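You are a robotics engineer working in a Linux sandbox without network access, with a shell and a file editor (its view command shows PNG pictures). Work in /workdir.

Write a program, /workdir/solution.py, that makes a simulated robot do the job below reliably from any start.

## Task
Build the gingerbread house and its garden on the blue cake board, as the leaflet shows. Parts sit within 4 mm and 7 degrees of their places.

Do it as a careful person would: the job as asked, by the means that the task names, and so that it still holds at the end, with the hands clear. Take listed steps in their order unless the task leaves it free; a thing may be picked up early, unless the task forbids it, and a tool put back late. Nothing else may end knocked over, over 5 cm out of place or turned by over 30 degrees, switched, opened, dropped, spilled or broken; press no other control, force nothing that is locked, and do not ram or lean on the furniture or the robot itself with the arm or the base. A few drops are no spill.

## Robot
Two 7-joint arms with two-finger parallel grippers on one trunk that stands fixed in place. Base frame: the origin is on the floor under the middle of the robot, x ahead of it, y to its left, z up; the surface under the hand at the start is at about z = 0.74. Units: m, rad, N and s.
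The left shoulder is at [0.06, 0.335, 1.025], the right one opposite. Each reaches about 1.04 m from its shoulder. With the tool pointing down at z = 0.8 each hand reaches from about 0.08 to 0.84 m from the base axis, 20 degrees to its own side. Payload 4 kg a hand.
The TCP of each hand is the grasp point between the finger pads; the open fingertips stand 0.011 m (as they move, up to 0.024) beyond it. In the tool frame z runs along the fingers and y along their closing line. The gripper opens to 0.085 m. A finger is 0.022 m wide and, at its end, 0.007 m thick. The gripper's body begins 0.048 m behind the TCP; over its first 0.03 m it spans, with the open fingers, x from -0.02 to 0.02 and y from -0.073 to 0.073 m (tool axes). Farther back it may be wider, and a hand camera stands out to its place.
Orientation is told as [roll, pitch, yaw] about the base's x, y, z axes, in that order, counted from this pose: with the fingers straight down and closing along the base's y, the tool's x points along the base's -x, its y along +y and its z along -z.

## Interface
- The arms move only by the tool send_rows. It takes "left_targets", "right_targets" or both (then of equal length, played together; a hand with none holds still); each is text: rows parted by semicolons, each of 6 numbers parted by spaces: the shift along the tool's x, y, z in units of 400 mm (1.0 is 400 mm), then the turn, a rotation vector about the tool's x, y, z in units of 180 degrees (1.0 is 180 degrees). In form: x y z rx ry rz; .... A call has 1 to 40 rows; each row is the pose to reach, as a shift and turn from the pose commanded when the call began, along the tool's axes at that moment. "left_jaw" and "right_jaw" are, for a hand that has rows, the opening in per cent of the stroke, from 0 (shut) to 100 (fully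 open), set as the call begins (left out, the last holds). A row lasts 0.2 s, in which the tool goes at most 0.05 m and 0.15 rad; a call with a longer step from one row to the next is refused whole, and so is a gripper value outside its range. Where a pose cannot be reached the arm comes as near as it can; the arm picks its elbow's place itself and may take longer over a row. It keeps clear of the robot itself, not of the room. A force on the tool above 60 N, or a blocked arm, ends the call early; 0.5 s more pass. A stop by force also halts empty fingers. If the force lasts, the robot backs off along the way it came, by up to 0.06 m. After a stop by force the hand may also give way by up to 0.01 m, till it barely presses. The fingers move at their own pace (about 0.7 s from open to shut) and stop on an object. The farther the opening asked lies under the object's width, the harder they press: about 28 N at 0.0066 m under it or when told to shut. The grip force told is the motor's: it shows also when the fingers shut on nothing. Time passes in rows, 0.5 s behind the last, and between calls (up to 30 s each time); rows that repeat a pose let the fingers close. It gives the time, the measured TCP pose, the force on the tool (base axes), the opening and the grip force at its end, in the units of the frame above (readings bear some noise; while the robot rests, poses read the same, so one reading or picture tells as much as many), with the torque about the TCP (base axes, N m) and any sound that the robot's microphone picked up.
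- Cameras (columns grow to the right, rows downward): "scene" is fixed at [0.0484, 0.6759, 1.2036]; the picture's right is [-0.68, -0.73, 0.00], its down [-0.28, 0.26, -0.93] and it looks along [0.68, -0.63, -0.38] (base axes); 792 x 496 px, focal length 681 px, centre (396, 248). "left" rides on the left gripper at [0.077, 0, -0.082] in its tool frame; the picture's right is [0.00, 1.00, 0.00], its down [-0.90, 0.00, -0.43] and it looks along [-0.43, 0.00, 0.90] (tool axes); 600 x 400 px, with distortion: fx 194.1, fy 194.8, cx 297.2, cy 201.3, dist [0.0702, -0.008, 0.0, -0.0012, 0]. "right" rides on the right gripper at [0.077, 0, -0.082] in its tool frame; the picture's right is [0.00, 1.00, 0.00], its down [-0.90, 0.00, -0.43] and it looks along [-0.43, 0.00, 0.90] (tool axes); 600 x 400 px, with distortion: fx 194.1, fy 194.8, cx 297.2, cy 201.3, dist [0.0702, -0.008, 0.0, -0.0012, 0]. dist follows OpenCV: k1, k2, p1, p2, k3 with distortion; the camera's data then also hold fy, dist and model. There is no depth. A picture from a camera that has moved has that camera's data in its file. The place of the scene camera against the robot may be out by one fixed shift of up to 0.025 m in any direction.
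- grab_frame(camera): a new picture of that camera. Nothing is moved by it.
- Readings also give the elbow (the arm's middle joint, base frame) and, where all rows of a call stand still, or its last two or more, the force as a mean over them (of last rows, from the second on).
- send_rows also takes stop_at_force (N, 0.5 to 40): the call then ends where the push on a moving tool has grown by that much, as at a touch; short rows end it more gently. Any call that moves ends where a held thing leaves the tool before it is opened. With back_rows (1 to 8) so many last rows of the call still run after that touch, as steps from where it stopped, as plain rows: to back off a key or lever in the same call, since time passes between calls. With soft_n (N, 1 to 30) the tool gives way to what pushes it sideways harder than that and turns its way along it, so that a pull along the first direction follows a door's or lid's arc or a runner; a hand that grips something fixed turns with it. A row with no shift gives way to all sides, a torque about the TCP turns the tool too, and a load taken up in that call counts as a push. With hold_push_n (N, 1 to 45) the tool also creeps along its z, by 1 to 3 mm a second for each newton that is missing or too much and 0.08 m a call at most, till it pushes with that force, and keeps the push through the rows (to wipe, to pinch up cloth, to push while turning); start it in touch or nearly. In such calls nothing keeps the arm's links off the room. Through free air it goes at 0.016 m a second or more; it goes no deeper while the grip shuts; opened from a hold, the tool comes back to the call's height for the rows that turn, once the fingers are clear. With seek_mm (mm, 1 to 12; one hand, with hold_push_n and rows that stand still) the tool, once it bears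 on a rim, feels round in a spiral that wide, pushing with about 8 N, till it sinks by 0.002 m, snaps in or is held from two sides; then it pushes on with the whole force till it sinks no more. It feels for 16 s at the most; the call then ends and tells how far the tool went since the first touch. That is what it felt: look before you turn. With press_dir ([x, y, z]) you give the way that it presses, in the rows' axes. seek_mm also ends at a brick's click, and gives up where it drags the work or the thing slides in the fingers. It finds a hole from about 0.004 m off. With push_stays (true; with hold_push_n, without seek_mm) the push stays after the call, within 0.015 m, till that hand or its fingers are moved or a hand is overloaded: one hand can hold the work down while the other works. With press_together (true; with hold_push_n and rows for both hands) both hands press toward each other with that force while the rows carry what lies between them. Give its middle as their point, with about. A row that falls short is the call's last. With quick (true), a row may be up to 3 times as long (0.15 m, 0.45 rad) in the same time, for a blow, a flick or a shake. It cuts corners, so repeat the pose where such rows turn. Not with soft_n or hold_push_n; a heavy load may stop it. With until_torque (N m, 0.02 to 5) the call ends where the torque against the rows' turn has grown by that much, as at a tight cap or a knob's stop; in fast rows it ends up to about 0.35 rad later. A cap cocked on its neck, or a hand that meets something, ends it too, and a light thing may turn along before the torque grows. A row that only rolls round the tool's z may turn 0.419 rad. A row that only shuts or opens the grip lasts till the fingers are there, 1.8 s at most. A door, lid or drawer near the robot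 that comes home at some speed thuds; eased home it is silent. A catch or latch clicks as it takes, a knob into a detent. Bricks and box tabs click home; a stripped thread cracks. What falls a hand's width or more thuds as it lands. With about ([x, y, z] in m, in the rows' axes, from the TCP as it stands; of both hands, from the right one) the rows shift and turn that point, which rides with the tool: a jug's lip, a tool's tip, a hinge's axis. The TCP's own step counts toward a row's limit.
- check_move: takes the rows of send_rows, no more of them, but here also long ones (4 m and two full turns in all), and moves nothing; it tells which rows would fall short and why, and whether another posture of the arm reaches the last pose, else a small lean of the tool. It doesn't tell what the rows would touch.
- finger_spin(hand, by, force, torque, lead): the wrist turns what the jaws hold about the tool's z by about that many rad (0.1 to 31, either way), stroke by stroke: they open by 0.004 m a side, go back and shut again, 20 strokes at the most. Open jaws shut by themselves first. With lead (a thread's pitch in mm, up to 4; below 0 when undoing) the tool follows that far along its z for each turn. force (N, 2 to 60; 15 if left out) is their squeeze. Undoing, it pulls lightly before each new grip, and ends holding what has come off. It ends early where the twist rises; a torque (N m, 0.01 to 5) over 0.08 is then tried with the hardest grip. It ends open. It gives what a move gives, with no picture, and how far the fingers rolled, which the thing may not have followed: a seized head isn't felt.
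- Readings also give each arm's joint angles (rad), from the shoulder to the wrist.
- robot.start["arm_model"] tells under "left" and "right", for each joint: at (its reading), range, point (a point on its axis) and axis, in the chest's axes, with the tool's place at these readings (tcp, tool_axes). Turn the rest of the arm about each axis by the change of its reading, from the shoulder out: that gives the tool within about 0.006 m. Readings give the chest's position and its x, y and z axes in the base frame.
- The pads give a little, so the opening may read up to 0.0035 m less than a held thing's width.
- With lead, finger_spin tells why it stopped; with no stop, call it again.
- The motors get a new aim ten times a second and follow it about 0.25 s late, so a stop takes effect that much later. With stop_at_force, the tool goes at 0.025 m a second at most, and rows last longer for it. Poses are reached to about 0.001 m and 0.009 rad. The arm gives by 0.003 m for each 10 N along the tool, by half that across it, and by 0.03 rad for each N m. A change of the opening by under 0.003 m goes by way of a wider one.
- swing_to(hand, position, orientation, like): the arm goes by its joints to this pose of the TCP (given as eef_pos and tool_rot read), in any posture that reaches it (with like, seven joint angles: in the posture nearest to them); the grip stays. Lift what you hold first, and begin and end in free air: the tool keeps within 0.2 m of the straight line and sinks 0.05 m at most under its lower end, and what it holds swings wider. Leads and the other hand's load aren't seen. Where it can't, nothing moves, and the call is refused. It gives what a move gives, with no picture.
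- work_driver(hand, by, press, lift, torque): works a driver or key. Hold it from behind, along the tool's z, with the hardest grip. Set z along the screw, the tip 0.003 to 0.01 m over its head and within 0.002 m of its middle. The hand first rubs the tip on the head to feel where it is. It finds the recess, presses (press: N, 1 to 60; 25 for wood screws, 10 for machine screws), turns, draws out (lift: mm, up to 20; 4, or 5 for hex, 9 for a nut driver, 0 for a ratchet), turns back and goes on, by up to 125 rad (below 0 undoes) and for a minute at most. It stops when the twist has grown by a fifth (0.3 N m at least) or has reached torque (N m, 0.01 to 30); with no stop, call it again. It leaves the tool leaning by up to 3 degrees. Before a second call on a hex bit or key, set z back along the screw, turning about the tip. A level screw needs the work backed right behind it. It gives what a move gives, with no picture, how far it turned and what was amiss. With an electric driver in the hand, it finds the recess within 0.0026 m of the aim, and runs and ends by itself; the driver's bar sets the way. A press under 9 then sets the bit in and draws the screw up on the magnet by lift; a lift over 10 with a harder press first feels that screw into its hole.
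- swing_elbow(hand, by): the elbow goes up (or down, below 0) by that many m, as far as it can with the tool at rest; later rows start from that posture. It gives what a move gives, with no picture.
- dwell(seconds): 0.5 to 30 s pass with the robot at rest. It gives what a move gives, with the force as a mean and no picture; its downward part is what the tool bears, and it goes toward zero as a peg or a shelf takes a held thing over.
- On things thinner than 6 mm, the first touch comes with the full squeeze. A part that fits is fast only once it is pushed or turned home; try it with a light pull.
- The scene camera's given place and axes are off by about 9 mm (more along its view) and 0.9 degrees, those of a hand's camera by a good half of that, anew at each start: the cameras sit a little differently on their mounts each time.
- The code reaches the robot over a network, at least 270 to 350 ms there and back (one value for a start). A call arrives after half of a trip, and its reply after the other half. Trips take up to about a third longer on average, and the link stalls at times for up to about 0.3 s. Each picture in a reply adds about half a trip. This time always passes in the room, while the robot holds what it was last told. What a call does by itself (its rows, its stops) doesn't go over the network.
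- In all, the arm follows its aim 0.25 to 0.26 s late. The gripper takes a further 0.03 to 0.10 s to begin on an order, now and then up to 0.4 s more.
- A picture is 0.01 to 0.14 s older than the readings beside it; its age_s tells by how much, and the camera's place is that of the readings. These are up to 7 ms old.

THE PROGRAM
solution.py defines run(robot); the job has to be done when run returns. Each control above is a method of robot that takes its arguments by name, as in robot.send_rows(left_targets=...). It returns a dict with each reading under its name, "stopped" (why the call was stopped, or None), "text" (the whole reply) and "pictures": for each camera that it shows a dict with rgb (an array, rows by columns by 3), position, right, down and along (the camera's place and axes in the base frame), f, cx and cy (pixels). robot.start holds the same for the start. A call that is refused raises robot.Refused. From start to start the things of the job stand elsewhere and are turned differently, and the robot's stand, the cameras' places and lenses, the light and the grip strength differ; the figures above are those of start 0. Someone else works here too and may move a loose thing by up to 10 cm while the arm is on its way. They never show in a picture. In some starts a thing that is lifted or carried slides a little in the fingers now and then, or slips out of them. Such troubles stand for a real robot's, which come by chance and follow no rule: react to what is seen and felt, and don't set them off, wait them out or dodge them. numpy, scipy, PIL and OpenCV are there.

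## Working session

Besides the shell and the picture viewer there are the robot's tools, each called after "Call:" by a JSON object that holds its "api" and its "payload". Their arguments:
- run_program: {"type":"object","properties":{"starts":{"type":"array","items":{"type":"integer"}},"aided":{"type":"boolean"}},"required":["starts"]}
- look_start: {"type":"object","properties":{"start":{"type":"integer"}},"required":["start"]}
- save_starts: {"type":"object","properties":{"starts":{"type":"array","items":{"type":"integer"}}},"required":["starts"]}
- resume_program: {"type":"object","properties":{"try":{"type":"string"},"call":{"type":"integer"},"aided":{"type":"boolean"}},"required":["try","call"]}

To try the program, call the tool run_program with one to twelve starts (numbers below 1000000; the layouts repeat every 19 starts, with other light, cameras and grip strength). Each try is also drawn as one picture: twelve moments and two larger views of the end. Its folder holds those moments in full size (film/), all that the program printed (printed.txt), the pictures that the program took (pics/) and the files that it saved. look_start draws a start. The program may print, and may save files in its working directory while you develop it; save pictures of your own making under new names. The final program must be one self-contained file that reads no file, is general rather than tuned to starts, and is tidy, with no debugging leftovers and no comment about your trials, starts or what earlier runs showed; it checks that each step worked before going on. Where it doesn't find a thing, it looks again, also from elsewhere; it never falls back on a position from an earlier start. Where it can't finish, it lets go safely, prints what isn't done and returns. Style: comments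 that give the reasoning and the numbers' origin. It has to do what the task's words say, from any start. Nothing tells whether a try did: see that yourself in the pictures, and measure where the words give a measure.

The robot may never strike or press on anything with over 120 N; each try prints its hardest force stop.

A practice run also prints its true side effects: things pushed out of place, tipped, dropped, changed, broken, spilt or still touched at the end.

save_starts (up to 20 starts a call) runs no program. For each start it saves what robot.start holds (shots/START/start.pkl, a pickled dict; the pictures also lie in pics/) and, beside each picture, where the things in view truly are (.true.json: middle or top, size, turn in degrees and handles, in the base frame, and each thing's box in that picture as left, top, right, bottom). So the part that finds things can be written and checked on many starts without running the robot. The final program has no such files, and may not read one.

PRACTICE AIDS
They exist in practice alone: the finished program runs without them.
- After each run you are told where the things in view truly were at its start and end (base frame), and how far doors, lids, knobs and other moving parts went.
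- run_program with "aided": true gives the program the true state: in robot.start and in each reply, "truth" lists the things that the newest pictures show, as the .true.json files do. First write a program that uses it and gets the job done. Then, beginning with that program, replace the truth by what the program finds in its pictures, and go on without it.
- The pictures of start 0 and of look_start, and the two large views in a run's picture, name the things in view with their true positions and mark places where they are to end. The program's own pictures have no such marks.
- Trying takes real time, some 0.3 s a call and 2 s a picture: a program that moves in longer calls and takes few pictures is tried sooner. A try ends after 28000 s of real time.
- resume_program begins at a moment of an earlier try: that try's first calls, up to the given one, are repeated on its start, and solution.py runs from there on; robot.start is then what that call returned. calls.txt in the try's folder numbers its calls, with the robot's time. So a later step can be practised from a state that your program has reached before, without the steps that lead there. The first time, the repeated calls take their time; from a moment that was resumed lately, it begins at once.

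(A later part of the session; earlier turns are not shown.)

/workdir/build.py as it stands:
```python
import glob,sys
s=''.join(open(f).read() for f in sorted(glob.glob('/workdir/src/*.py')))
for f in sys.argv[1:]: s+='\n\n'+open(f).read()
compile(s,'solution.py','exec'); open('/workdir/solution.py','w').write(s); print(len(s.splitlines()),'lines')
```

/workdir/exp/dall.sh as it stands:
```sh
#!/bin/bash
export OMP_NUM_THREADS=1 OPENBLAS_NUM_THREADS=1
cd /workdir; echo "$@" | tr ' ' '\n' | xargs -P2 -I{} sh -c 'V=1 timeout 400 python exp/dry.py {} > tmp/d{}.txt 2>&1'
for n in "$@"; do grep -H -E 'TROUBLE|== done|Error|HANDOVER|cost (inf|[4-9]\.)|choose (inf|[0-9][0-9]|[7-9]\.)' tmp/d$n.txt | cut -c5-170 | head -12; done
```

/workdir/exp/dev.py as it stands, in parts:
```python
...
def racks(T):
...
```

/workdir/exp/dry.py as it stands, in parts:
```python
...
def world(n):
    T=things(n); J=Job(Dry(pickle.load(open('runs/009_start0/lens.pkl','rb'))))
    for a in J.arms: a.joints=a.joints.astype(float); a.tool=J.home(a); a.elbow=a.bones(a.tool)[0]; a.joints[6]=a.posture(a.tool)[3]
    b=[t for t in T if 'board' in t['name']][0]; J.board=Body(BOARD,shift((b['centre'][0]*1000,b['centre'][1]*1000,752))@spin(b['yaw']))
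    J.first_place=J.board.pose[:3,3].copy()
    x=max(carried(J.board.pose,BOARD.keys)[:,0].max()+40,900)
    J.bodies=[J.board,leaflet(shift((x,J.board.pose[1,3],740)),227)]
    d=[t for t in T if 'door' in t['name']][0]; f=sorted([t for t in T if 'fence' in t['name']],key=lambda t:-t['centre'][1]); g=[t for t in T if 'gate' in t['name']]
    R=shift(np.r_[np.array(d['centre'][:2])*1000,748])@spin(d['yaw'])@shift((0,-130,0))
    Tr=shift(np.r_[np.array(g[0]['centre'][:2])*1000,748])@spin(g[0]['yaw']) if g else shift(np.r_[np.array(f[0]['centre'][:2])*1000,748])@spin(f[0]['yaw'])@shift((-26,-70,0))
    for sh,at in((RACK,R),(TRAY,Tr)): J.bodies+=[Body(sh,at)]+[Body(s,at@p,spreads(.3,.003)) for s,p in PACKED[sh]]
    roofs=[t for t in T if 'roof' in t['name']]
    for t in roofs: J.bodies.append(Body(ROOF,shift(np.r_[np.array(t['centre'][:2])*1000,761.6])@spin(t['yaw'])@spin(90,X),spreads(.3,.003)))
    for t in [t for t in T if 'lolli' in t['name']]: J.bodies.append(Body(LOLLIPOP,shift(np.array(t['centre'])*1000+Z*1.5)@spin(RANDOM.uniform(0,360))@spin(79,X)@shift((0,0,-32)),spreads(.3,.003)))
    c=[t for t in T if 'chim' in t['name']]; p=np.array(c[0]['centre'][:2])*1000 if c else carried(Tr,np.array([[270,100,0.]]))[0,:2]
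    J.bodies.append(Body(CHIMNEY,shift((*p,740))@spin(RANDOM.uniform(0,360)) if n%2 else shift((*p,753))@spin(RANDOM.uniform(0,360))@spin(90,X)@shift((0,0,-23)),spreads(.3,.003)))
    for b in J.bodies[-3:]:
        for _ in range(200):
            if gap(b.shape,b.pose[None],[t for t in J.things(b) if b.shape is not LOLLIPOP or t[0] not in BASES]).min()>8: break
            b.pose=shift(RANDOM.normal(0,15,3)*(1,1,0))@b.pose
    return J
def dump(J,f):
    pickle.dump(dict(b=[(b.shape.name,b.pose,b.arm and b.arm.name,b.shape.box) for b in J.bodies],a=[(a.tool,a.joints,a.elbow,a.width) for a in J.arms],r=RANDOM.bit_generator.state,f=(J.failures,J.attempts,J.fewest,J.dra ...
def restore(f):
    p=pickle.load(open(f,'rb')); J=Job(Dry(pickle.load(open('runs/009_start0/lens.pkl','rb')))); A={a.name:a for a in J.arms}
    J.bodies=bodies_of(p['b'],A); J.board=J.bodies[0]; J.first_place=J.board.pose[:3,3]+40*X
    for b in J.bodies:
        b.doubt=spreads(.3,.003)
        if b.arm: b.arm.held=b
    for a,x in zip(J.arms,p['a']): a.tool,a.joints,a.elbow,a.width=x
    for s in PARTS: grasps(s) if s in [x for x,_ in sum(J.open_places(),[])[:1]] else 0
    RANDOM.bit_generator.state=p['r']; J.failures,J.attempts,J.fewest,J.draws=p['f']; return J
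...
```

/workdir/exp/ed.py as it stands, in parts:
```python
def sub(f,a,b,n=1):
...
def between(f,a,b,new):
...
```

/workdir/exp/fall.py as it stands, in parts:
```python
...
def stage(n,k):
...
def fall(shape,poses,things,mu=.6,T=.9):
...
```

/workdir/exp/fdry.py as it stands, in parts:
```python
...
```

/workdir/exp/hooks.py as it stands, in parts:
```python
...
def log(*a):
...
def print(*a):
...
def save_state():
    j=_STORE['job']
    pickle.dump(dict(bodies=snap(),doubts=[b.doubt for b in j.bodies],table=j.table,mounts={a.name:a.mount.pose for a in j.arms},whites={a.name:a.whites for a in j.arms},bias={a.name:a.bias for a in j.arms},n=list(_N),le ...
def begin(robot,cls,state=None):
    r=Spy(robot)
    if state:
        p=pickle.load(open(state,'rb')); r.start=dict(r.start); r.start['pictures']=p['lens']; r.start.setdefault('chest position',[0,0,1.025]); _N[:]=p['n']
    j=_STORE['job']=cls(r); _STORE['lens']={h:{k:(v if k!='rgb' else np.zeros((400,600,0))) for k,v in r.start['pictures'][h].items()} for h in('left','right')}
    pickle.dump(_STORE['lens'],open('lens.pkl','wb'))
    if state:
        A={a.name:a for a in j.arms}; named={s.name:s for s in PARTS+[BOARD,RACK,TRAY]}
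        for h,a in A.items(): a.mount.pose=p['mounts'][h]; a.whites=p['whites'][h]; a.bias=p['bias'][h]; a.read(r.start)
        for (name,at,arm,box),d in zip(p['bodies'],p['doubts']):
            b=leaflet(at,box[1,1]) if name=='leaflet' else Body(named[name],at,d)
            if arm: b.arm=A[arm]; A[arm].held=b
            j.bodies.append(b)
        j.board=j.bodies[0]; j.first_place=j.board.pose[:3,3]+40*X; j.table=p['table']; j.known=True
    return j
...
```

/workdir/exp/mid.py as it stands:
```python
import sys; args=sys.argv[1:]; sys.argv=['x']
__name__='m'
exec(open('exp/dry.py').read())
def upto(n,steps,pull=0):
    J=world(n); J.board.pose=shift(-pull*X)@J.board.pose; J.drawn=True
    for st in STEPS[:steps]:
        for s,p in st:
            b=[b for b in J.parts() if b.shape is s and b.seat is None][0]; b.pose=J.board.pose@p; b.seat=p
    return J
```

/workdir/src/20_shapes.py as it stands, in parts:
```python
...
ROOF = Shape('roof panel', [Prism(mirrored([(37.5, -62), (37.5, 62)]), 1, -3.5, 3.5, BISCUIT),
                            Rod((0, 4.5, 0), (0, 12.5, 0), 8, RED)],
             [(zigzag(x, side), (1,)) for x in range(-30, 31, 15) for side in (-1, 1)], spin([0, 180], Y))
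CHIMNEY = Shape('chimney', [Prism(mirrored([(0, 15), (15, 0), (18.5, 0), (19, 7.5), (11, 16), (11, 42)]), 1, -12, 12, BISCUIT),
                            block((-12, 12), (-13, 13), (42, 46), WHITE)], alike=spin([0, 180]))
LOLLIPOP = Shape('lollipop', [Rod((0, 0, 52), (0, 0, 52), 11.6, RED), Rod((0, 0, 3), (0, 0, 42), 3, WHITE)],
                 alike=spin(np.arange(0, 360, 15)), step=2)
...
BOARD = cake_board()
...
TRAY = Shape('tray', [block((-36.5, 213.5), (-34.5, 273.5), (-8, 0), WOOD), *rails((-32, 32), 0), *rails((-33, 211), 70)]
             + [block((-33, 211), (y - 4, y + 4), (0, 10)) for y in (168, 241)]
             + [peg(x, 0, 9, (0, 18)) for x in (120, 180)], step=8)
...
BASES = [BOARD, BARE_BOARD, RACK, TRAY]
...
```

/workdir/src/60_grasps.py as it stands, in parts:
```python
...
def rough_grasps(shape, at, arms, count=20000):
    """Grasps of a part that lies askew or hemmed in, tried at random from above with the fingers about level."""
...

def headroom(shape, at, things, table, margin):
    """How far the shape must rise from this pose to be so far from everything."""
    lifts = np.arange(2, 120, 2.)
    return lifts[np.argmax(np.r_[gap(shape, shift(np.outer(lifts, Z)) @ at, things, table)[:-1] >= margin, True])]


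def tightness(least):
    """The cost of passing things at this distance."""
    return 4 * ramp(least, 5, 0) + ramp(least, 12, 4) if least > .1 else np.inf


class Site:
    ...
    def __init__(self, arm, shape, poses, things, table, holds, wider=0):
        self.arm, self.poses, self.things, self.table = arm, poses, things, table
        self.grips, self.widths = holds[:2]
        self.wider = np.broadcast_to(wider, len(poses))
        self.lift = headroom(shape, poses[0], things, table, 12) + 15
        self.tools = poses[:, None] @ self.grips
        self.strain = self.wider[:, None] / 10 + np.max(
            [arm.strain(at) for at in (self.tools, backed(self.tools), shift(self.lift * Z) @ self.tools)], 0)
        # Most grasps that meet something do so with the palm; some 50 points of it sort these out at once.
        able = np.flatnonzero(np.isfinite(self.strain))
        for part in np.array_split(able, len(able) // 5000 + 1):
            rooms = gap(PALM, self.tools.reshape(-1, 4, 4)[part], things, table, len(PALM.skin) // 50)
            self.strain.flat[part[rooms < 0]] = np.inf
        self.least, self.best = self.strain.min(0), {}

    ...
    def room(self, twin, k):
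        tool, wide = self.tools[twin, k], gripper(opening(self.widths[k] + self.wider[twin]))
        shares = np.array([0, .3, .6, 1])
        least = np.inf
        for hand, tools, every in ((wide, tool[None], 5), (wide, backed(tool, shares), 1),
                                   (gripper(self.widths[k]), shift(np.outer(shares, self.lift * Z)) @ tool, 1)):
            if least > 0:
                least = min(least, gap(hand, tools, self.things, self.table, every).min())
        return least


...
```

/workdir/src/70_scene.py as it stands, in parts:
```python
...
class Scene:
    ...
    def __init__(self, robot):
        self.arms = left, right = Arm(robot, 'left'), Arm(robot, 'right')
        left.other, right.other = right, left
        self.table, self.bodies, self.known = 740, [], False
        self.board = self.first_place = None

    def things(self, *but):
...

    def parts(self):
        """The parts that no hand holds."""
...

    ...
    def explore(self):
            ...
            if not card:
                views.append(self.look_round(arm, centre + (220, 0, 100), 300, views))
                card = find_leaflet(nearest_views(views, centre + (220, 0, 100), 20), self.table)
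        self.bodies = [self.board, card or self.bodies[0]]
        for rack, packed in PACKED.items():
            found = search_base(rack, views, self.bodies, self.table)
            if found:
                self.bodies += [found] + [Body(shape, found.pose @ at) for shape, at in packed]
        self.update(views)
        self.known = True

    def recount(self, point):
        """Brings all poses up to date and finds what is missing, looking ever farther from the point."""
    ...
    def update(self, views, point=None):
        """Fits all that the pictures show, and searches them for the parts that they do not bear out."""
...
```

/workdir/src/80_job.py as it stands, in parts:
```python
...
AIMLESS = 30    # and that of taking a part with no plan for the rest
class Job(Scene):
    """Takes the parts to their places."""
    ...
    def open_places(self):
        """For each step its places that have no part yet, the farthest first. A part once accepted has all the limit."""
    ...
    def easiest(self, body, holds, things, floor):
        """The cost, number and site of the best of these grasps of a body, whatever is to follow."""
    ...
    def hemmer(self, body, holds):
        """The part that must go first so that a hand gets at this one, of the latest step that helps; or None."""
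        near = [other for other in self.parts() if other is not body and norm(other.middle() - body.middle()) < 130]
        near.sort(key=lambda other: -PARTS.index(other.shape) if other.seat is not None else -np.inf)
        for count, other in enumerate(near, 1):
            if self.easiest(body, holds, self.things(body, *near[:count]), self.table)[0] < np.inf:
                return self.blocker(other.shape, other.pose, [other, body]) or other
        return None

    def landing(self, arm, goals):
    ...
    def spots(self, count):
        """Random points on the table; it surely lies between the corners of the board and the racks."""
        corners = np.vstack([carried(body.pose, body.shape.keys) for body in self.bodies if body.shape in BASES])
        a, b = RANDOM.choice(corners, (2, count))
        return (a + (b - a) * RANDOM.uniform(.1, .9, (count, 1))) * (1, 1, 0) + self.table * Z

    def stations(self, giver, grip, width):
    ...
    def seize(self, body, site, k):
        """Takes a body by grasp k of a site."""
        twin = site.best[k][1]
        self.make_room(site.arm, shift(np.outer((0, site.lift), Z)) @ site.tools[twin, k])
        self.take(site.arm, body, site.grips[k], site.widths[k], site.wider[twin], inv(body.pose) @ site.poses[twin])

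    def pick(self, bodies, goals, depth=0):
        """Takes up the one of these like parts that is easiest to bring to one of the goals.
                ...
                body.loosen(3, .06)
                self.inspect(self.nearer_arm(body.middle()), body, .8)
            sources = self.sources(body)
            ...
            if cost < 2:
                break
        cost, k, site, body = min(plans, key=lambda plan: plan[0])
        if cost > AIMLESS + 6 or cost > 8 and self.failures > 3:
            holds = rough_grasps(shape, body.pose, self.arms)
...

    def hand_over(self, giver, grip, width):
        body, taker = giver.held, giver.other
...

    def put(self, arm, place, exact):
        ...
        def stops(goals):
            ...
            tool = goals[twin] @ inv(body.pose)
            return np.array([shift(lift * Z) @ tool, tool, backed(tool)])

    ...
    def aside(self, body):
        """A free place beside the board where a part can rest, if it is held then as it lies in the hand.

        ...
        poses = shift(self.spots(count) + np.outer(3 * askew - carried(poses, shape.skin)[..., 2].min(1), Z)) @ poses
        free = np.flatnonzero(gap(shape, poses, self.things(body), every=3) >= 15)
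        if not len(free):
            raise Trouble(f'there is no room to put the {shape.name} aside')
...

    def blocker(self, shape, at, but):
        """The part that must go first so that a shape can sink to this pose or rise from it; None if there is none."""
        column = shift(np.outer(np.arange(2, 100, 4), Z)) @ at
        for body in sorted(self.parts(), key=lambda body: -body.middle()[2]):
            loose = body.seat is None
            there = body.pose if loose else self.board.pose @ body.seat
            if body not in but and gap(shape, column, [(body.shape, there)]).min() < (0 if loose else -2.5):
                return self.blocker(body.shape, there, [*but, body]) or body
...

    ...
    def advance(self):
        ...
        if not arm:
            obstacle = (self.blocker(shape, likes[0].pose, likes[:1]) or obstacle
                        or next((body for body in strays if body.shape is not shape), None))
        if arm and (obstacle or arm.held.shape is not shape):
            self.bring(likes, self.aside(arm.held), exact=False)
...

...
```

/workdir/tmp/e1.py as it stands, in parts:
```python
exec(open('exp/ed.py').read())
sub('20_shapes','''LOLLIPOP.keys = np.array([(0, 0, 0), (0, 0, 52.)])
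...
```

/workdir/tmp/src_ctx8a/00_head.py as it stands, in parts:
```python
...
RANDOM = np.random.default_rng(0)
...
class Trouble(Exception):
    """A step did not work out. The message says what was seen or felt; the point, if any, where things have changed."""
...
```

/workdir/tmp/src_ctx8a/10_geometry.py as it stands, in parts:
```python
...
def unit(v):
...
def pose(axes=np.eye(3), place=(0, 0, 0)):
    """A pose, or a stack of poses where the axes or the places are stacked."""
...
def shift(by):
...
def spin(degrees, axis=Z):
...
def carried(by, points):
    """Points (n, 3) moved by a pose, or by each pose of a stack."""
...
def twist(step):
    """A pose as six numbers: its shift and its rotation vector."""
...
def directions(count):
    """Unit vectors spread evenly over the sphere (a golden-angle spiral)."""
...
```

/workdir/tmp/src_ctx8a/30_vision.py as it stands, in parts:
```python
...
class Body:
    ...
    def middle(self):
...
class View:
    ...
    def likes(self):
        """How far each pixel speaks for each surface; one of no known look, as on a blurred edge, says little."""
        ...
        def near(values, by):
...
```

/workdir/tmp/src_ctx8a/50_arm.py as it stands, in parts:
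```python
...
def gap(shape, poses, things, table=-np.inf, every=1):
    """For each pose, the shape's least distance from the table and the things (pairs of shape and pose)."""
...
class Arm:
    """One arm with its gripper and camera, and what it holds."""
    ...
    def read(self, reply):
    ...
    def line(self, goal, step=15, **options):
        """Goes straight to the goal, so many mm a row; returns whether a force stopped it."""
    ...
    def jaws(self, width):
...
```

```bash
cd /workdir && cat > tmp/e.py <<'EOF'
exec(open('exp/ed.py').read())
f='src/60_grasps.py'
between(f,'def headroom','def tightness','''def column(at, way=Z):
    """The poses that a part passes through as it leaves this one."""
    return shift(np.outer(np.arange(2, 120, 2.), way)) @ at


def way_out(shape, at, things):
    """Straight up, unless something overhangs the part; then the steepest free direction, if there is one."""
    for way, least in [(Z, -2.5), *itertools.product(directions(200)[:120:-1], [-1])]:
        if gap(shape, column(at, way)[::2], things).min() > least:
            return way
    return Z


def headroom(shape, at, things, table, margin, way=Z):
    """How far the shape must rise from this pose to be so far from everything."""
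    return 2 + 2 * np.argmax(np.r_[gap(shape, column(at, way), things, table)[:-1] >= margin, True])


''')
sub(f,"""        self.lift = headroom(shape, poses[0], things, table, 12) + 15
""","""        way = way_out(shape, poses[0], things)
        self.lift = (headroom(shape, poses[0], things, table, 12, way) + 15) * way
""")
sub(f,"shift(self.lift * Z) @ self.tools","shift(self.lift) @ self.tools")
sub(f,"np.outer(shares, self.lift * Z)","np.outer(shares, self.lift)")
f='src/80_job.py'
sub(f,"shift(np.outer((0, site.lift), Z))","shift(np.outer((0, 1), site.lift))")
sub(f,"shift(lift * Z) @ tool, tool","shift(lift) @ tool, tool")
between(f,"        if cost > AIMLESS + 6 or","    def hand_over",'''        neighbour = self.blocker(shape, body.pose, [body], unit(site.lift))
        if not neighbour and (cost > AIMLESS + 6 or cost > 8 and self.failures > 3):
            holds = rough_grasps(shape, body.pose, self.arms)
            rough = self.easiest(body, holds, self.things(body), self.table)
            if rough[0] < cost - AIMLESS or rough[0] < np.inf and self.failures > 3 and RANDOM.random() < .5:
                cost, k, site = rough
            neighbour = cost == np.inf and self.hemmer(body, holds)
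        if neighbour and depth < 3:
            self.hemmed = self.hemmed or body
            return self.pick([neighbour], self.board.pose @ self.aside(neighbour) @ neighbour.shape.alike, depth + 1)
        if cost == np.inf:
            raise Trouble(f'no hand can take the {shape.name} where it lies', body.middle())
        self.seize(body, site, k)
        if site.arm.line(shift(site.lift) @ site.arm.tool, 6):
            raise Trouble(f'the {shape.name} does not come free')

''')
sub(f,'''        for count, other in enumerate(near, 1):
            if self.easiest(body, holds, self.things(body, *near[:count]), self.table)[0] < np.inf:
                return self.blocker(other.shape, other.pose, [other, body]) or other
        return None
''','''        return next((other for count, other in enumerate(near, 1)
                     if self.easiest(body, holds, self.things(body, *near[:count]), self.table)[0] < np.inf), None)
''')
sub(f,'''    def blocker(self, shape, at, but):''','''    def blocker(self, shape, at, but, way=Z):''')
sub(f,'''        column = shift(np.outer(np.arange(2, 100, 4), Z)) @ at
''','')
sub(f,"gap(shape, column, [(body.shape, there)])","gap(shape, column(at, way)[::2], [(body.shape, there)])")
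sub(f,'''            obstacle = (self.blocker(shape, likes[0].pose, likes[:1]) or obstacle
                        or next((body for body in strays if body.shape is not shape), None))
''','''            obstacle = obstacle or next((body for body in strays if body.shape is not shape), None)
''')
EOF
cp -r src tmp/src_ctx9a; cat exp/ed.py; python tmp/e.py; grep -n "column\|\.lift\|headroom" src/*
```

```text
def sub(f,a,b,n=1):
    f=[g for g in __import__('glob').glob('/workdir/src/*.py') if f in g][0] if '/' not in f else f
    s=open(f).read(); assert s.count(a)>=1,(f,a); open(f,'w').write(s.replace(a,b) if n==0 else s.replace(a,b,n))
def between(f,a,b,new):
    f=[g for g in __import__('glob').glob('/workdir/src/*.py') if f in g][0] if '/' not in f else f
    s=open(f).read(); i=s.index(a); j=s.index(b,i+1) if b else len(s); open(f,'w').write(s[:i]+new+s[j:])
src/10_geometry.py:71:    return [np.array(column) for column in zip(*rows)]
src/10_geometry.py:91:    """Stacks groups of rows into named columns; a group gives an array or one value per column."""
src/10_geometry.py:92:    columns = [[np.broadcast_to(value, (len(group[0]),) + ((3,) if name.endswith('3') else ()))
src/10_geometry.py:94:    return {name.rstrip('3'): np.concatenate([group[k] for group in columns])
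src/20_shapes.py:16:        self.box = np.array([self.lift(self.outline.min(0), low), self.lift(self.outline.max(0), high)])
src/20_shapes.py:40:        return flat, self.lift(tangent), self.lift(tangent[:, ::-1] * (1, -1)), length
src/20_shapes.py:47:            yield self.lift(inner, level), self.lift((0, 0), sign), np.prod(high - low) / len(grid), self.face
src/20_shapes.py:51:            yield self.lift(flat, level), outward, length * np.ptp(self.ends) / len(levels), self.side
src/20_shapes.py:55:        return np.vstack([self.lift(flat, level) for level in self.ends])
src/20_shapes.py:60:            at, normal = self.lift(flat, level), self.lift((0, 0), sign)
src/20_shapes.py:68:            yield (self.lift(self.outline[convex], level), self.lift((0, 0), 1), self.lift(before[convex]),
src/20_shapes.py:69:                   self.lift(after[convex]), 0, SHARP, self.side, self.side)
src/20_shapes.py:160:                yield plate.lift(flat, plate.ends[sign > 0] + sign * .5), plate.lift(tangent), sign * Y, length
src/20_shapes.py:176:        return {name: column[outer] for name, column in found.items()}
src/20_shapes.py:268:BARE_BOARD.edges = {name: column[BARE_BOARD.edges['at'][:, 1] > -60] for name, column in BARE_BOARD.edges.items()}
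src/20_shapes.py:283:                 for x, column in ((0, (WALL, WALL, DOOR, WINDOW)), (-135, (FORKED, FORKED, POINTED, POINTED)))
src/20_shapes.py:284:                 for row, shape in enumerate(column)],
src/30_vision.py:105:        rows, columns = lens['rgb'].shape[:2]
src/30_vision.py:106:        return np.stack([u, v], -1), (depth > 20) & (u > 3) & (u < columns - 4) & (v > 3) & (v < rows - 4)
src/30_vision.py:117:        rows, columns = self.rgb.shape[:2]
src/30_vision.py:118:        grid = np.mgrid[1.5:columns:4, 1.5:rows:4].T
src/30_vision.py:126:        covered = cv2.dilate(cv2.resize(covered, (columns, rows), interpolation=cv2.INTER_NEAREST), np.ones((5, 5)))
src/30_vision.py:140:        edges = {name: column[::every] for name, column in body.shape.edges.items()}
src/30_vision.py:236:    columns = {u: np.arange(6 * k, 6 * k + 6) for k, u in enumerate(unknown)}
src/30_vision.py:251:                blocks.append((np.concatenate([columns[u] for u in moving]),
src/30_vision.py:258:                weight[np.ix_(columns[u], columns[u])] = sure
src/30_vision.py:259:                pull[columns[u]] = sure @ twist(inv(u.pose) @ before)
src/30_vision.py:267:            u.pose = u.pose @ untwist(step[columns[u]])
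src/30_vision.py:270:        u.doubt = doubt[np.ix_(columns[u], columns[u])]
src/40_search.py:40:# How far a pixel of each look (columns) speaks for a surface (rows). At a half it says nothing
src/50_arm.py:251:            self.lift_elbow()
src/50_arm.py:256:        self.lift_elbow()
src/60_grasps.py:106:def column(at, way=Z):
src/60_grasps.py:114:        if gap(shape, column(at, way)[::2], things).min() > least:
src/60_grasps.py:119:def headroom(shape, at, things, table, margin, way=Z):
src/60_grasps.py:121:    return 2 + 2 * np.argmax(np.r_[gap(shape, column(at, way), things, table)[:-1] >= margin, True])
src/60_grasps.py:140:        self.lift = (headroom(shape, poses[0], things, table, 12, way) + 15) * way
src/60_grasps.py:143:            [arm.strain(at) for at in (self.tools, backed(self.tools), shift(self.lift) @ self.tools)], 0)
src/60_grasps.py:166:                                   (gripper(self.widths[k]), shift(np.outer(shares, self.lift)) @ tool, 1)):
src/80_job.py:107:        return site.cost(0), site.best[0][1], site.lift
src/80_job.py:186:        self.make_room(site.arm, shift(np.outer((0, 1), site.lift)) @ site.tools[twin, k])
src/80_job.py:205:        neighbour = self.blocker(shape, body.pose, [body], unit(site.lift))
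src/80_job.py:218:        if site.arm.line(shift(site.lift) @ site.arm.tool, 6):
src/80_job.py:306:        entry = headroom(arm.held.shape, tool @ arm.held.pose, self.things(), self.table, 2.5)
src/80_job.py:353:            if body not in but and gap(shape, column(at, way)[::2], [(body.shape, there)]).min() < (0 if loose else -2.5):
```

```bash
cd /workdir && sed -i 's/def column(at/def leaving(at/; s/column(at, way)/leaving(at, way)/g' src/60_grasps.py src/80_job.py && export OMP_NUM_THREADS=1 OPENBLAS_NUM_THREADS=1; rm -f tmp/fd_*; (timeout 570 python exp/fdry.py left 0 1 2 3 4 7 12 17 > tmp/a.txt 2>&1 &) ; timeout 570 python exp/fdry.py hard 2 3 4 7 12 17 > tmp/b.txt 2>&1; cat tmp/a.txt; echo; cat tmp/b.txt
```

```text
0 11 lollipop OK moves 9 takes 2 hand 0 tr 5 exc 0 70s
2 10 pointed tree half FAIL moves 12 takes 2 hand 0 tr 8 exc 0 27s
2 11 lollipop FAIL moves 10 takes 1 hand 0 tr 8 exc 0 157s
2 11 lollipop OK moves 8 takes 4 hand 0 tr 0 exc 0 44s

2 1 wall OK moves 3 takes 2 hand 1 tr 0 exc 0 11s
2 7 forked tree half OK moves 2 takes 1 hand 0 tr 0 exc 0 2s
2 10 pointed tree half FAIL moves 12 takes 2 hand 0 tr 8 exc 0 25s
2 11 lollipop FAIL moves 36 takes 18 hand 0 tr 1 exc 0 193s
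2 14 fence OK moves 4 takes 3 hand 2 tr 0 exc 0 10s
3 0 wall OK moves 2 takes 1 hand 0 tr 0 exc 0 2s
3 9 pointed tree half OK moves 3 takes 2 hand 1 tr 0 exc 0 10s
<string>:41: RuntimeWarning: invalid value encountered in arccos
3 13 gate OK moves 8 takes 4 hand 0 tr 0 exc 0 29s
3 15 fence OK moves 3 takes 2 hand 1 tr 0 exc 0 16s
4 8 forked tree half OK moves 4 takes 3 hand 2 tr 0 exc 0 12s
7 8 forked tree half OK moves 4 takes 3 hand 2 tr 0 exc 0 10s
7 10 pointed tree half OK moves 4 takes 3 hand 2 tr 0 exc 0 10s
12 0 wall OK moves 2 takes 1 hand 0 tr 0 exc 0 3s
12 2 door gable OK moves 3 takes 2 hand 1 tr 0 exc 0 4s
12 13 gate OK moves 4 takes 2 hand 0 tr 0 exc 0 8s
17 3 window gable OK moves 3 takes 2 hand 1 tr 0 exc 0 13s
17 13 gate OK moves 29 takes 15 hand 3 tr 2 exc 0 144s
```

```bash
cd /workdir && for f in left_0_11 left_2_10 hard_2_11; do echo == $f; head -16 tmp/fd_$f.txt | cut -c1-150; done; echo; head -12 tmp/fd_left_2_11.txt | cut -c1-150; head -30 tmp/fd_hard_17_13.txt | cut -c1-130
```

```text
== left_0_11
   take right lollipop w19 at [-15. -27.  47.] z [ 0.74  0.67 -0.06] y [ 0.4 -0.4  0.8] lean 25 wider 0 
   TROUBLE there is no room to hand the lollipop over
   TROUBLE there is no room to hand the lollipop over
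   TROUBLE there is no room to hand the lollipop over
   TROUBLE there is no room to hand the lollipop over
   TROUBLE the right arm has no free way
   put lollipop lean 8 blur 7.49 cost 0.0 t51
   take right lollipop w23 at [-12. -13.  64.] z [ 0.55  0.62 -0.56] y [-0.7  0.7  0.1] lean 23 wider 0 
   put lollipop lean 56 blur 0.48 cost 1.5 t71

======
== left_2_10
   take left chimney w26 at [ 5.  0. 56.] z [-0.13  0.   -0.99] y [0. 1. 0.] lean 8 wider 0 
   put chimney lean 8 blur 8.45 cost 0.0 t76
   TROUBLE there is no room to put the roof panel aside
   TROUBLE there is no room to put the roof panel aside
   TROUBLE there is no room to put the roof panel aside
   take left roof panel w16 at [-3. 32. -4.] z [ 0.13 -0.97  0.22] y [ 0.9  0.  -0.5] lean 39 wider 0 
   put roof panel lean 39 blur 11.69 cost 1.1 t91
   TROUBLE there is no room to put the roof panel aside
   TROUBLE there is no room to put the roof panel aside
   TROUBLE there is no room to put the roof panel aside
   TROUBLE there is no room to put the roof panel aside
   TROUBLE there is no room to put the roof panel aside

======
== hard_2_11
   take left chimney w26 at [ 6. -0. 56.] z [-0.26  0.   -0.97] y [0. 1. 0.] lean 15 wider 0 
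   put chimney lean 15 blur 8.43 cost 0.1 t70
   take left roof panel w16 at [15. 28. -4.] z [-0.84 -0.5   0.22] y [-0.3  0.  -1. ] lean 19 wider 0 
   put roof panel lean 19 blur 10.64 cost 0.2 t90
   take left wall w7 at [-76.  -0.  45.] z [ 0.81  0.   -0.59] y [-0. -1. -0.] lean 54 wider 0 
   put wall lean 54 blur 18.13 cost 1.4 t114
   take left lollipop w22 at [  9. -25.  51.] z [-0.05  0.93 -0.37] y [-0.8 -0.3 -0.6] lean 11 wider 0 
   put lollipop lean 16 blur 7.90 cost 0.3 t128
   take left wall w7 at [-20.   0.  52.] z [ 0.26 -0.   -0.97] y [0. 1. 0.] lean 15 wider 0 
   put wall lean 15 blur 12.65 cost 0.3 t133
   take left wall w7 at [-20.   0.  52.] z [ 0.26 -0.   -0.97] y [-0. -1.  0.] lean 15 wider 0 
   put wall lean 15 blur 12.65 cost 0.1 t138
   take left wall w7 at [-18.   0.  53.] z [ 0.13 -0.   -0.99] y [0. 1. 0.] lean 8 wider 0 
   put wall lean 7 blur 12.70 cost 0.5 t144
   take left wall w7 at [-12.   0.  59.] z [ 0.13 -0.   -0.99] y [-0. -1.  0.] lean 7 wider 0 
   put wall lean 7 blur 12.36 cost 0.0 t149

   TROUBLE there is no room to put the roof panel aside
   TROUBLE there is no room to put the roof panel aside
   TROUBLE there is no room to put the roof panel aside
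   TROUBLE there is no room to put the roof panel aside
   TROUBLE there is no room to put the roof panel aside
   take left chimney w26 at [ 0. -0. 56.] z [-0.26  0.   -0.97] y [0. 1. 0.] lean 15 wider 0 
   put chimney lean 15 blur 8.53 cost 0.1 t189
   TROUBLE there is no room to put the roof panel aside
   TROUBLE there is no room to put the roof panel aside
   TROUBLE there is no room to put the roof panel aside

======
   take left chimney w26 at [-3.  0. 56.] z [ 0. -0. -1.] y [0. 1. 0.] lean 0 wider 0 
   put chimney lean 0 blur 8.47 cost 0.0 t375
   TROUBLE there is no room to put the roof panel aside
   take left pointed tree half w7 at [  6.  -0. 101.] z [-0.5   0.   -0.87] y [-0. -1. -0.] lean 30 wider 0 
   put pointed tree half lean 30 blur 13.64 cost 0.4 t391
   TROUBLE there is no room to put the roof panel aside
   take right lollipop w23 at [-20.   4.  59.] z [ 0.93 -0.19 -0.33] y [-0.4 -0.7 -0.6] lean 71 wider 0 
   put lollipop lean 9 blur 8.60 cost 0.7 t424
   take right roof panel w16 at [ 4. 32. -4.] z [-0.18 -0.97  0.18] y [-0.7  0.  -0.7] lean 36 wider 0 
   take left roof panel w7 at [ 46.  -0. -42.] z [-0.97  0.    0.26] y [0. 1. 0.] lean 37 wider () HANDOVER [515. 374. 850.]
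   put roof panel lean 37 blur 17.31 cost 0.8 t441
   take left forked tree half w7 at [16. -0. 60.] z [-0.26  0.   -0.97] y [-0. -1. -0.] lean 15 wider 0 
   put forked tree half lean 15 blur 9.80 cost 0.1 t456
   take left gate w48 at [-10.  21.  24.] z [-0.29 -0.96  0.01] y [-0.2  0.1 -1. ] lean 8 wider 0 
   take right gate w40 at [ -0. -11.  35.] z [ 0.    0.71 -0.71] y [1. 0. 0.] lean 56 wider () HANDOVER [561. 298. 823.]
   put gate lean 45 blur 6.86 cost 1.1 t466
   take left roof panel w7 at [ 45.  -0. -32.] z [-0.87  0.    0.5 ] y [-0. -1. -0.] lean 40 wider 0 
   take right roof panel w16 at [-0. 31.  0.] z [ 0. -1. -0.] y [0.7 0.  0.7] lean 41 wider () HANDOVER [542. 319. 830.]
   put roof panel lean 45 blur 0.18 cost 1.0 t474
   take left chimney w24 at [-0. -3. 60.] z [ 0.  0. -1.] y [1. 0. 0.] lean 0 wider 0 
   put chimney lean 0 blur 1.50 cost 0.0 t475
   take left forked tree half w7 at [14.  0. 67.] z [-0.13  0.   -0.99] y [0. 1. 0.] lean 8 wider 0 
   put forked tree half lean 8 blur 0.32 cost 0.0 t478
   take left pointed tree half w7 at [  6.  -0. 101.] z [-0.5   0.   -0.87] y [0. 1. 0.] lean 30 wider 0 
   put pointed tree half lean 30 blur 0.46 cost 0.6 t481
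   take right lollipop w23 at [-20.   4.  59.] z [ 0.93 -0.19 -0.33] y [-0.4 -0.7 -0.6] lean 9 wider 0 
   put lollipop lean 71 blur 0.73 cost 2.4 t500
   take left fence w7 at [-15.   0.  44.] z [ 0.38 -0.   -0.92] y [0. 1. 0.] lean 23 wider 0 
   put fence lean 23 blur 1.45 cost 0.9 t505
```

```bash
cd /workdir && cat > tmp/e.py <<'EOF'
exec(open('exp/ed.py').read())
f='src/80_job.py'
sub(f,'''        """Random points on the table; it surely lies between the corners of the board and the racks."""
        corners = np.vstack([carried(body.pose, body.shape.keys) for body in self.bodies if body.shape in BASES])
        a, b = RANDOM.choice(corners, (2, count))
        return (a + (b - a) * RANDOM.uniform(.1, .9, (count, 1))) * (1, 1, 0) + self.table * Z
''','''        """Random points on the table; it surely lies between the things that stood on it at first."""
        a, b = RANDOM.choice(self.ground, (2, count))
        return (a + (b - a) * RANDOM.uniform(.1, .9, (count, 1))) * (1, 1, 0) + self.table * Z
''')
f='src/70_scene.py'
sub(f,"self.board = self.first_place = None","self.board = self.first_place = self.ground = None")
sub(f,'''        self.update(views)
        self.known = True
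''','''        self.update(views)
        self.ground = np.vstack([carried(body.pose, body.shape.keys) for body in self.bodies if body.shape in (*BASES, ROOF)])
        self.known = True
''')
sub('exp/dry.py',"    return J\ndef dump","    J.ground=np.vstack([carried(b.pose,b.shape.keys) for b in J.bodies if b.shape in (*BASES,ROOF)])\n    return J\ndef dump")
sub('exp/dry.py',"J.first_place=J.board.pose[:3,3]+40*X","J.first_place=J.board.pose[:3,3]+40*X; J.ground=np.vstack([carried(b.pose,b.shape.keys) for b in J.bodies if b.shape in BASES])")
sub('exp/hooks.py',"j.table=p['table']; j.known=True","j.table=p['table']; j.known=True; j.ground=p['ground']")
sub('exp/hooks.py',"table=j.table,mounts={a.name:a.mount.pose for a in j.arms},whites","table=j.table,ground=j.ground,mounts={a.name:a.mount.pose for a in j.arms},whites")
EOF
python tmp/e.py; grep -n "keys" src/20* | head; cat > tmp/t.py <<'EOF'
exec(open('exp/fall.py').read())
for n in range(19):
    J,b=stage(n,12); r=[x for x in J.parts() if x.shape is ROOF][0]; ok=0
    for _ in range(6):
        try: J.aside(r); ok+=1
        except Trouble: pass
    print(n,ok,end=' | ')
EOF
OMP_NUM_THREADS=1 python tmp/t.py
```

```text
124:        self.keys = self.corners = np.array(list(itertools.product(*self.box.T)))   # a pose's error is told at the keys
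193:        return norm(carried(a @ self.alike, self.keys) - carried(b, self.keys), axis=-1).max(-1).min()
237:LOLLIPOP.keys = np.array([(0, 0, 0), (0, 0, 52.)])
0 5 | 1 6 | 2 0 | 3 6 | 4 6 | 5 4 | 6 6 | 7 6 | 8 6 | 9 6 | 10 0 | 11 4 | 12 6 | 13 0 | 14 6 | 15 6 | 16 6 | 17 4 | 18 6 | 
```

View /workdir/start0/pics/000_scene.png

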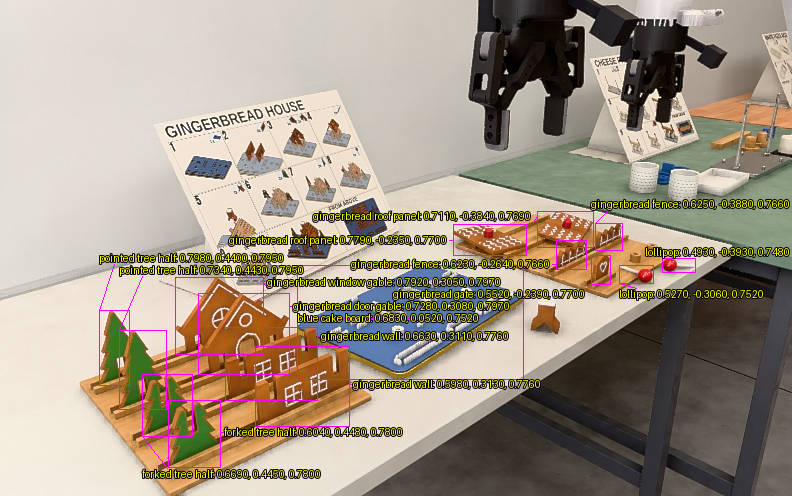

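```bash
cd /workdir && sed -n 255,320p src/20_shapes.py; cat > tmp/t.py <<'EOF'
exec(open('exp/fall.py').read())
for n in (2,10,13,0):
    J=world(n); print(n,[(b.shape.name[:5],b.middle()[:2].round().tolist()) for b in J.bodies if b.shape in (*BASES,ROOF,CHIMNEY,LOLLIPOP)])
EOF
OMP_NUM_THREADS=1 python tmp/t.py
```

```text
    channel(0, -80, X, [(-16, 16)], 23.3)
    for side in (-1, 1):
        channel(36 * side, 25, Y, [(-30, 30)], 63.3)
        channel(90 * side, -80, X, [(-36, 36)], 43.3)
        channel(108 * side, 30, X, [(-26.2, -12), (12, 26.2)], 31.3)
        solids.append(peg(80 * side, -35, 7.7, (0, 13.2), WHITE))
    return Shape('cake board', solids, step=6)


BOARD = cake_board()
# For a first fit: only the edges of the blue that no row of beads runs beside.
BARE_BOARD = Shape('cake board', BOARD.solids[:1], step=6)
BARE_BOARD.edges = {name: column[BARE_BOARD.edges['at'][:, 1] > -60] for name, column in BARE_BOARD.edges.items()}


def rails(x, y):
    """The two strips of wood between which plates stand in a rack."""
    return [block(x, sorted((y + 4.3 * side, y + 9.3 * side)), (0, 8)) for side in (-1, 1)]


# The two racks, with the origin on their tops, and where the kit's standing parts come in them.
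RACK = Shape('rack', [block((-177.5, 72.5), (-29.5, 229.5), (-8, 0), WOOD)]
             + [strip for y in (0, 65, 130, 195) for strip in rails((-174, 70), y)], step=8)
TRAY = Shape('tray', [block((-36.5, 213.5), (-34.5, 273.5), (-8, 0), WOOD), *rails((-32, 32), 0), *rails((-33, 211), 70)]
             + [block((-33, 211), (y - 4, y + 4), (0, 10)) for y in (168, 241)]
             + [peg(x, 0, 9, (0, 18)) for x in (120, 180)], step=8)
PACKED = {RACK: [(shape, shift((x, 65 * row, 0)))
                 for x, column in ((0, (WALL, WALL, DOOR, WINDOW)), (-135, (FORKED, FORKED, POINTED, POINTED)))
                 for row, shape in enumerate(column)],
          TRAY: [(GATE, shift((0, 0, 0))), (FENCE, shift((26, 70, 0))), (FENCE, shift((150, 70, 0)))]}
BASES = [BOARD, BARE_BOARD, RACK, TRAY]


# The hand behind its fingers, in the tool frame: its body, the wrist and the cameras.
PALM = Shape('hand', [block((-20, 20), (-36, 36), (-95, -52)), peg(0, 0, 40, (-150, -92)), peg(0, 0, 47, (-350, -150)),
                      block((-58, -30), (-20, 20), (-120, -78)), block((35, 87), (-45, 45), (-162, -138)),
                      Prism([(30, -130), (82, -124), (100, -90), (70, -80), (58, -106), (30, -112)], 1, -22, 22)])


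def gripper(width):
    """The hand in the tool frame at about this opening."""
    return linkage(4 * max(round(width / 4), 0))


@lru_cache(None)
def linkage(width):
    """Each finger hangs on a four-bar linkage with 57.5 mm links."""
    a = width / 2
    tip = fingertip(width)
    elbow = np.array([57 + 5 * a / 42.5, -65 - 24 * a / 42.5])
    links = [(8, -78), (31, -92), elbow + (3, -7), elbow + (8, 0), (a + 32, tip - 48), (a + 16, tip - 38),
             (a + 3, tip - 38), (a + 1, tip - 46)]
    profiles = [([(a, tip - 38), (a + 7.5, tip - 38), (a + 7.5, tip), (a, tip)], 11),
                ([(a + 7.5, tip - 38), (a + 16, tip - 38), (a + 13, tip - 7), (a + 7.5, tip - 5)], 8), (links, 20)]
    solids = [Prism((np.array(outline) * (side, 1))[::side], 0, -half, half)
              for outline, half in profiles for side in (-1, 1)]
    hand = Shape('hand', solids + PALM.solids, cell=2, far=30)
    hand.skin = hand.skin[(hand.skin[:, 2] > -100) | (np.arange(len(hand.skin)) % 3 == 0)]      # the wrist is smooth
    return hand


def fingertip(width):
    """How far the fingers reach beyond the TCP: 11 mm when open, 24 mm when shut."""
    return np.sqrt(57.5 ** 2 - (width / 2 - 5.7) ** 2) - 33.1

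2 [('cake ', [710.0, 74.0]), ('rack', [666.0, 394.0]), ('tray', [662.0, -239.0]), ('roof ', [714.0, -152.0]), ('roof ', [789.0, -295.0]), ('lolli', [875.0, -168.0]), ('lolli', [563.0, -127.0]), ('chimn', [665.0, -422.0])]
10 [('cake ', [624.0, -34.0]), ('rack', [648.0, 243.0]), ('tray', [624.0, -314.0]), ('roof ', [686.0, -220.0]), ('roof ', [754.0, -442.0]), ('lolli', [544.0, -189.0]), ('lolli', [722.0, -530.0]), ('chimn', [604.0, -496.0])]
13 [('cake ', [572.0, 89.0]), ('rack', [555.0, 379.0]), ('tray', [601.0, -187.0]), ('roof ', [678.0, -125.0]), ('roof ', [726.0, -263.0]), ('lolli', [469.0, -342.0]), ('lolli', [412.0, -332.0]), ('chimn', [587.0, -369.0])]
0 [('cake ', [683.0, 52.0]), ('rack', [701.0, 362.0]), ('tray', [673.0, -325.0]), ('roof ', [779.0, -235.0]), ('roof ', [711.0, -384.0]), ('lolli', [527.0, -306.0]), ('lolli', [493.0, -393.0]), ('chimn', [657.0, -507.0])]
```

```bash
cd /workdir && cat > tmp/e.py <<'EOF'
exec(open('exp/ed.py').read())
f='src/80_job.py'
sub(f,'''        """Random points on the table; it surely lies between the things that stood on it at first."""
        a, b = RANDOM.choice(self.ground, (2, count))
''','''        """Random points on the table; it surely lies between the corners of the board and the racks."""
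        corners = np.vstack([carried(body.pose, body.shape.keys) for body in self.bodies if body.shape in BASES])
        a, b = RANDOM.choice(corners, (2, count))
''')
sub(f,'''        free = np.flatnonzero(gap(shape, poses, self.things(body), every=3) >= 15)
''','''        rooms = gap(shape, poses, self.things(body), every=3)
        for tray in self.bodies:
            if shape is ROOF and tray.shape is TRAY:    # too big for most gaps, it can lie across the two strips there
                poses[1::20] = tray.pose @ shift(np.linspace((5, 204.5, 13.5), (175, 204.5, 13.5), count // 20)) @ spin(90, X)
                rooms[1::20] = gap(shape, poses[1::20], self.things(body, tray), every=3)
        free = np.flatnonzero(rooms >= 15)
''')
f='src/70_scene.py'
sub(f,"self.board = self.first_place = self.ground = None","self.board = self.first_place = None")
sub(f,'''        self.ground = np.vstack([carried(body.pose, body.shape.keys) for body in self.bodies if body.shape in (*BASES, ROOF)])
''','')
sub('exp/hooks.py',"; j.ground=p['ground']","")
sub('exp/hooks.py',"ground=j.ground,","")
EOF
python tmp/e.py; cat > tmp/t.py <<'EOF'
exec(open('exp/fall.py').read())
for n in (2,10,13):
    J=world(n); tr=[x for x in J.bodies if x.shape is TRAY][0]; print([twist(inv(tr.pose)@x.pose).round(2) for x in J.parts() if x.shape is ROOF])
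    J,b=stage(n,12); r=[x for x in J.parts() if x.shape is ROOF][0]; print(twist(inv(tr.pose)@J.board.pose@J.aside(r)))
EOF
export OMP_NUM_THREADS=1 OPENBLAS_NUM_THREADS=1; python tmp/t.py; rm tmp/fd_*; (timeout 300 python exp/fdry.py left 2 > tmp/a.txt 2>&1 &); timeout 320 python exp/fdry.py left 7 17 3; cat tmp/a.txt
```

```text
[array([  8.16, 181.36,  13.6 ,   1.5 ,  -0.56,  -0.56]), array([159.24, 238.37,  13.6 ,   0.69,  -1.79,  -1.79])]
[  5.   204.5   13.5    1.57  -0.     0.  ]
[array([ -6.  , 182.  ,  13.6 ,   0.5 ,   1.94,   1.94]), array([216.  , 250.  ,  13.6 ,   0.19,   2.13,   2.13])]
[  5.   204.5   13.5    1.57  -0.     0.  ]
[array([ 28.97, 199.11,  13.6 ,   1.57,  -0.  ,   0.  ]), array([168.56, 242.27,  13.6 ,   0.19,   2.13,   2.13])]
[  5.   204.5   13.5    1.57  -0.     0.  ]
7 11 lollipop OK moves 16 takes 8 hand 0 tr 0 exc 0 115s
7 11 lollipop OK moves 8 takes 4 hand 0 tr 0 exc 0 55s
17 13 gate OK moves 20 takes 10 hand 0 tr 0 exc 0 63s
17 15 fence OK moves 13 takes 7 hand 1 tr 0 exc 0 30s
3 13 gate OK moves 8 takes 4 hand 0 tr 0 exc 0 33s
2 10 pointed tree half OK moves 25 takes 13 hand 1 tr 0 exc 0 57s
2 11 lollipop OK moves 12 takes 6 hand 0 tr 0 exc 0 64s
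2 11 lollipop OK moves 8 takes 4 hand 0 tr 0 exc 0 39s<string>:41: RuntimeWarning: invalid value encountered in arccos
```

```bash
cd /workdir && cat > exp/drop.py <<'EOF'
# ---- practice only: the hand lets go of some parts in mid-carry, to exercise the recovery
TROUBLES,MINUTES=45,135
_RS=np.random.default_rng((int(time.time()*1e3)+os.getpid())%2**31); _D={'seen':set(),'armed':False}
_pick0=Job.pick
def _pick1(s,*a,**k):
    n=len(sum(s.open_places(),[])); r=_pick0(s,*a,**k)
    if n not in _D['seen']: _D['seen'].add(n); _D['armed']=_RS.random()<.27
    return r
Job.pick=_pick1
_travel0=Arm.travel
def _travel1(s,legs):
    if s.held and _D['armed'] and s.held.shape is not BOARD:
        _D['armed']=False; cut=_RS.integers(sum(map(len,legs)))+1; part=[]
        for leg in legs:
            if cut>0: part.append(leg[:cut])
            cut-=len(leg)
        if _travel0(s,part):
            log('DROP',s.held.shape.name,s.held.middle().round()); s.jaws(s.width+12); s.jaws(0)
            raise Trouble('harness: still held')
        return False
    return _travel0(s,legs)
Arm.travel=_travel1
EOF
bash exp/dall.sh 8 10; python build.py exp/hooks.py exp/drop.py
```

```text
d8.txt:== done 8 True calls 313 rows 1977 pics 128 cpu 88 MB 286
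d10.txt:      choose 32.2 right 2.8s
d10.txt:== done 10 True calls 311 rows 1983 pics 127 cpu 82 MB 300
2393 lines
```

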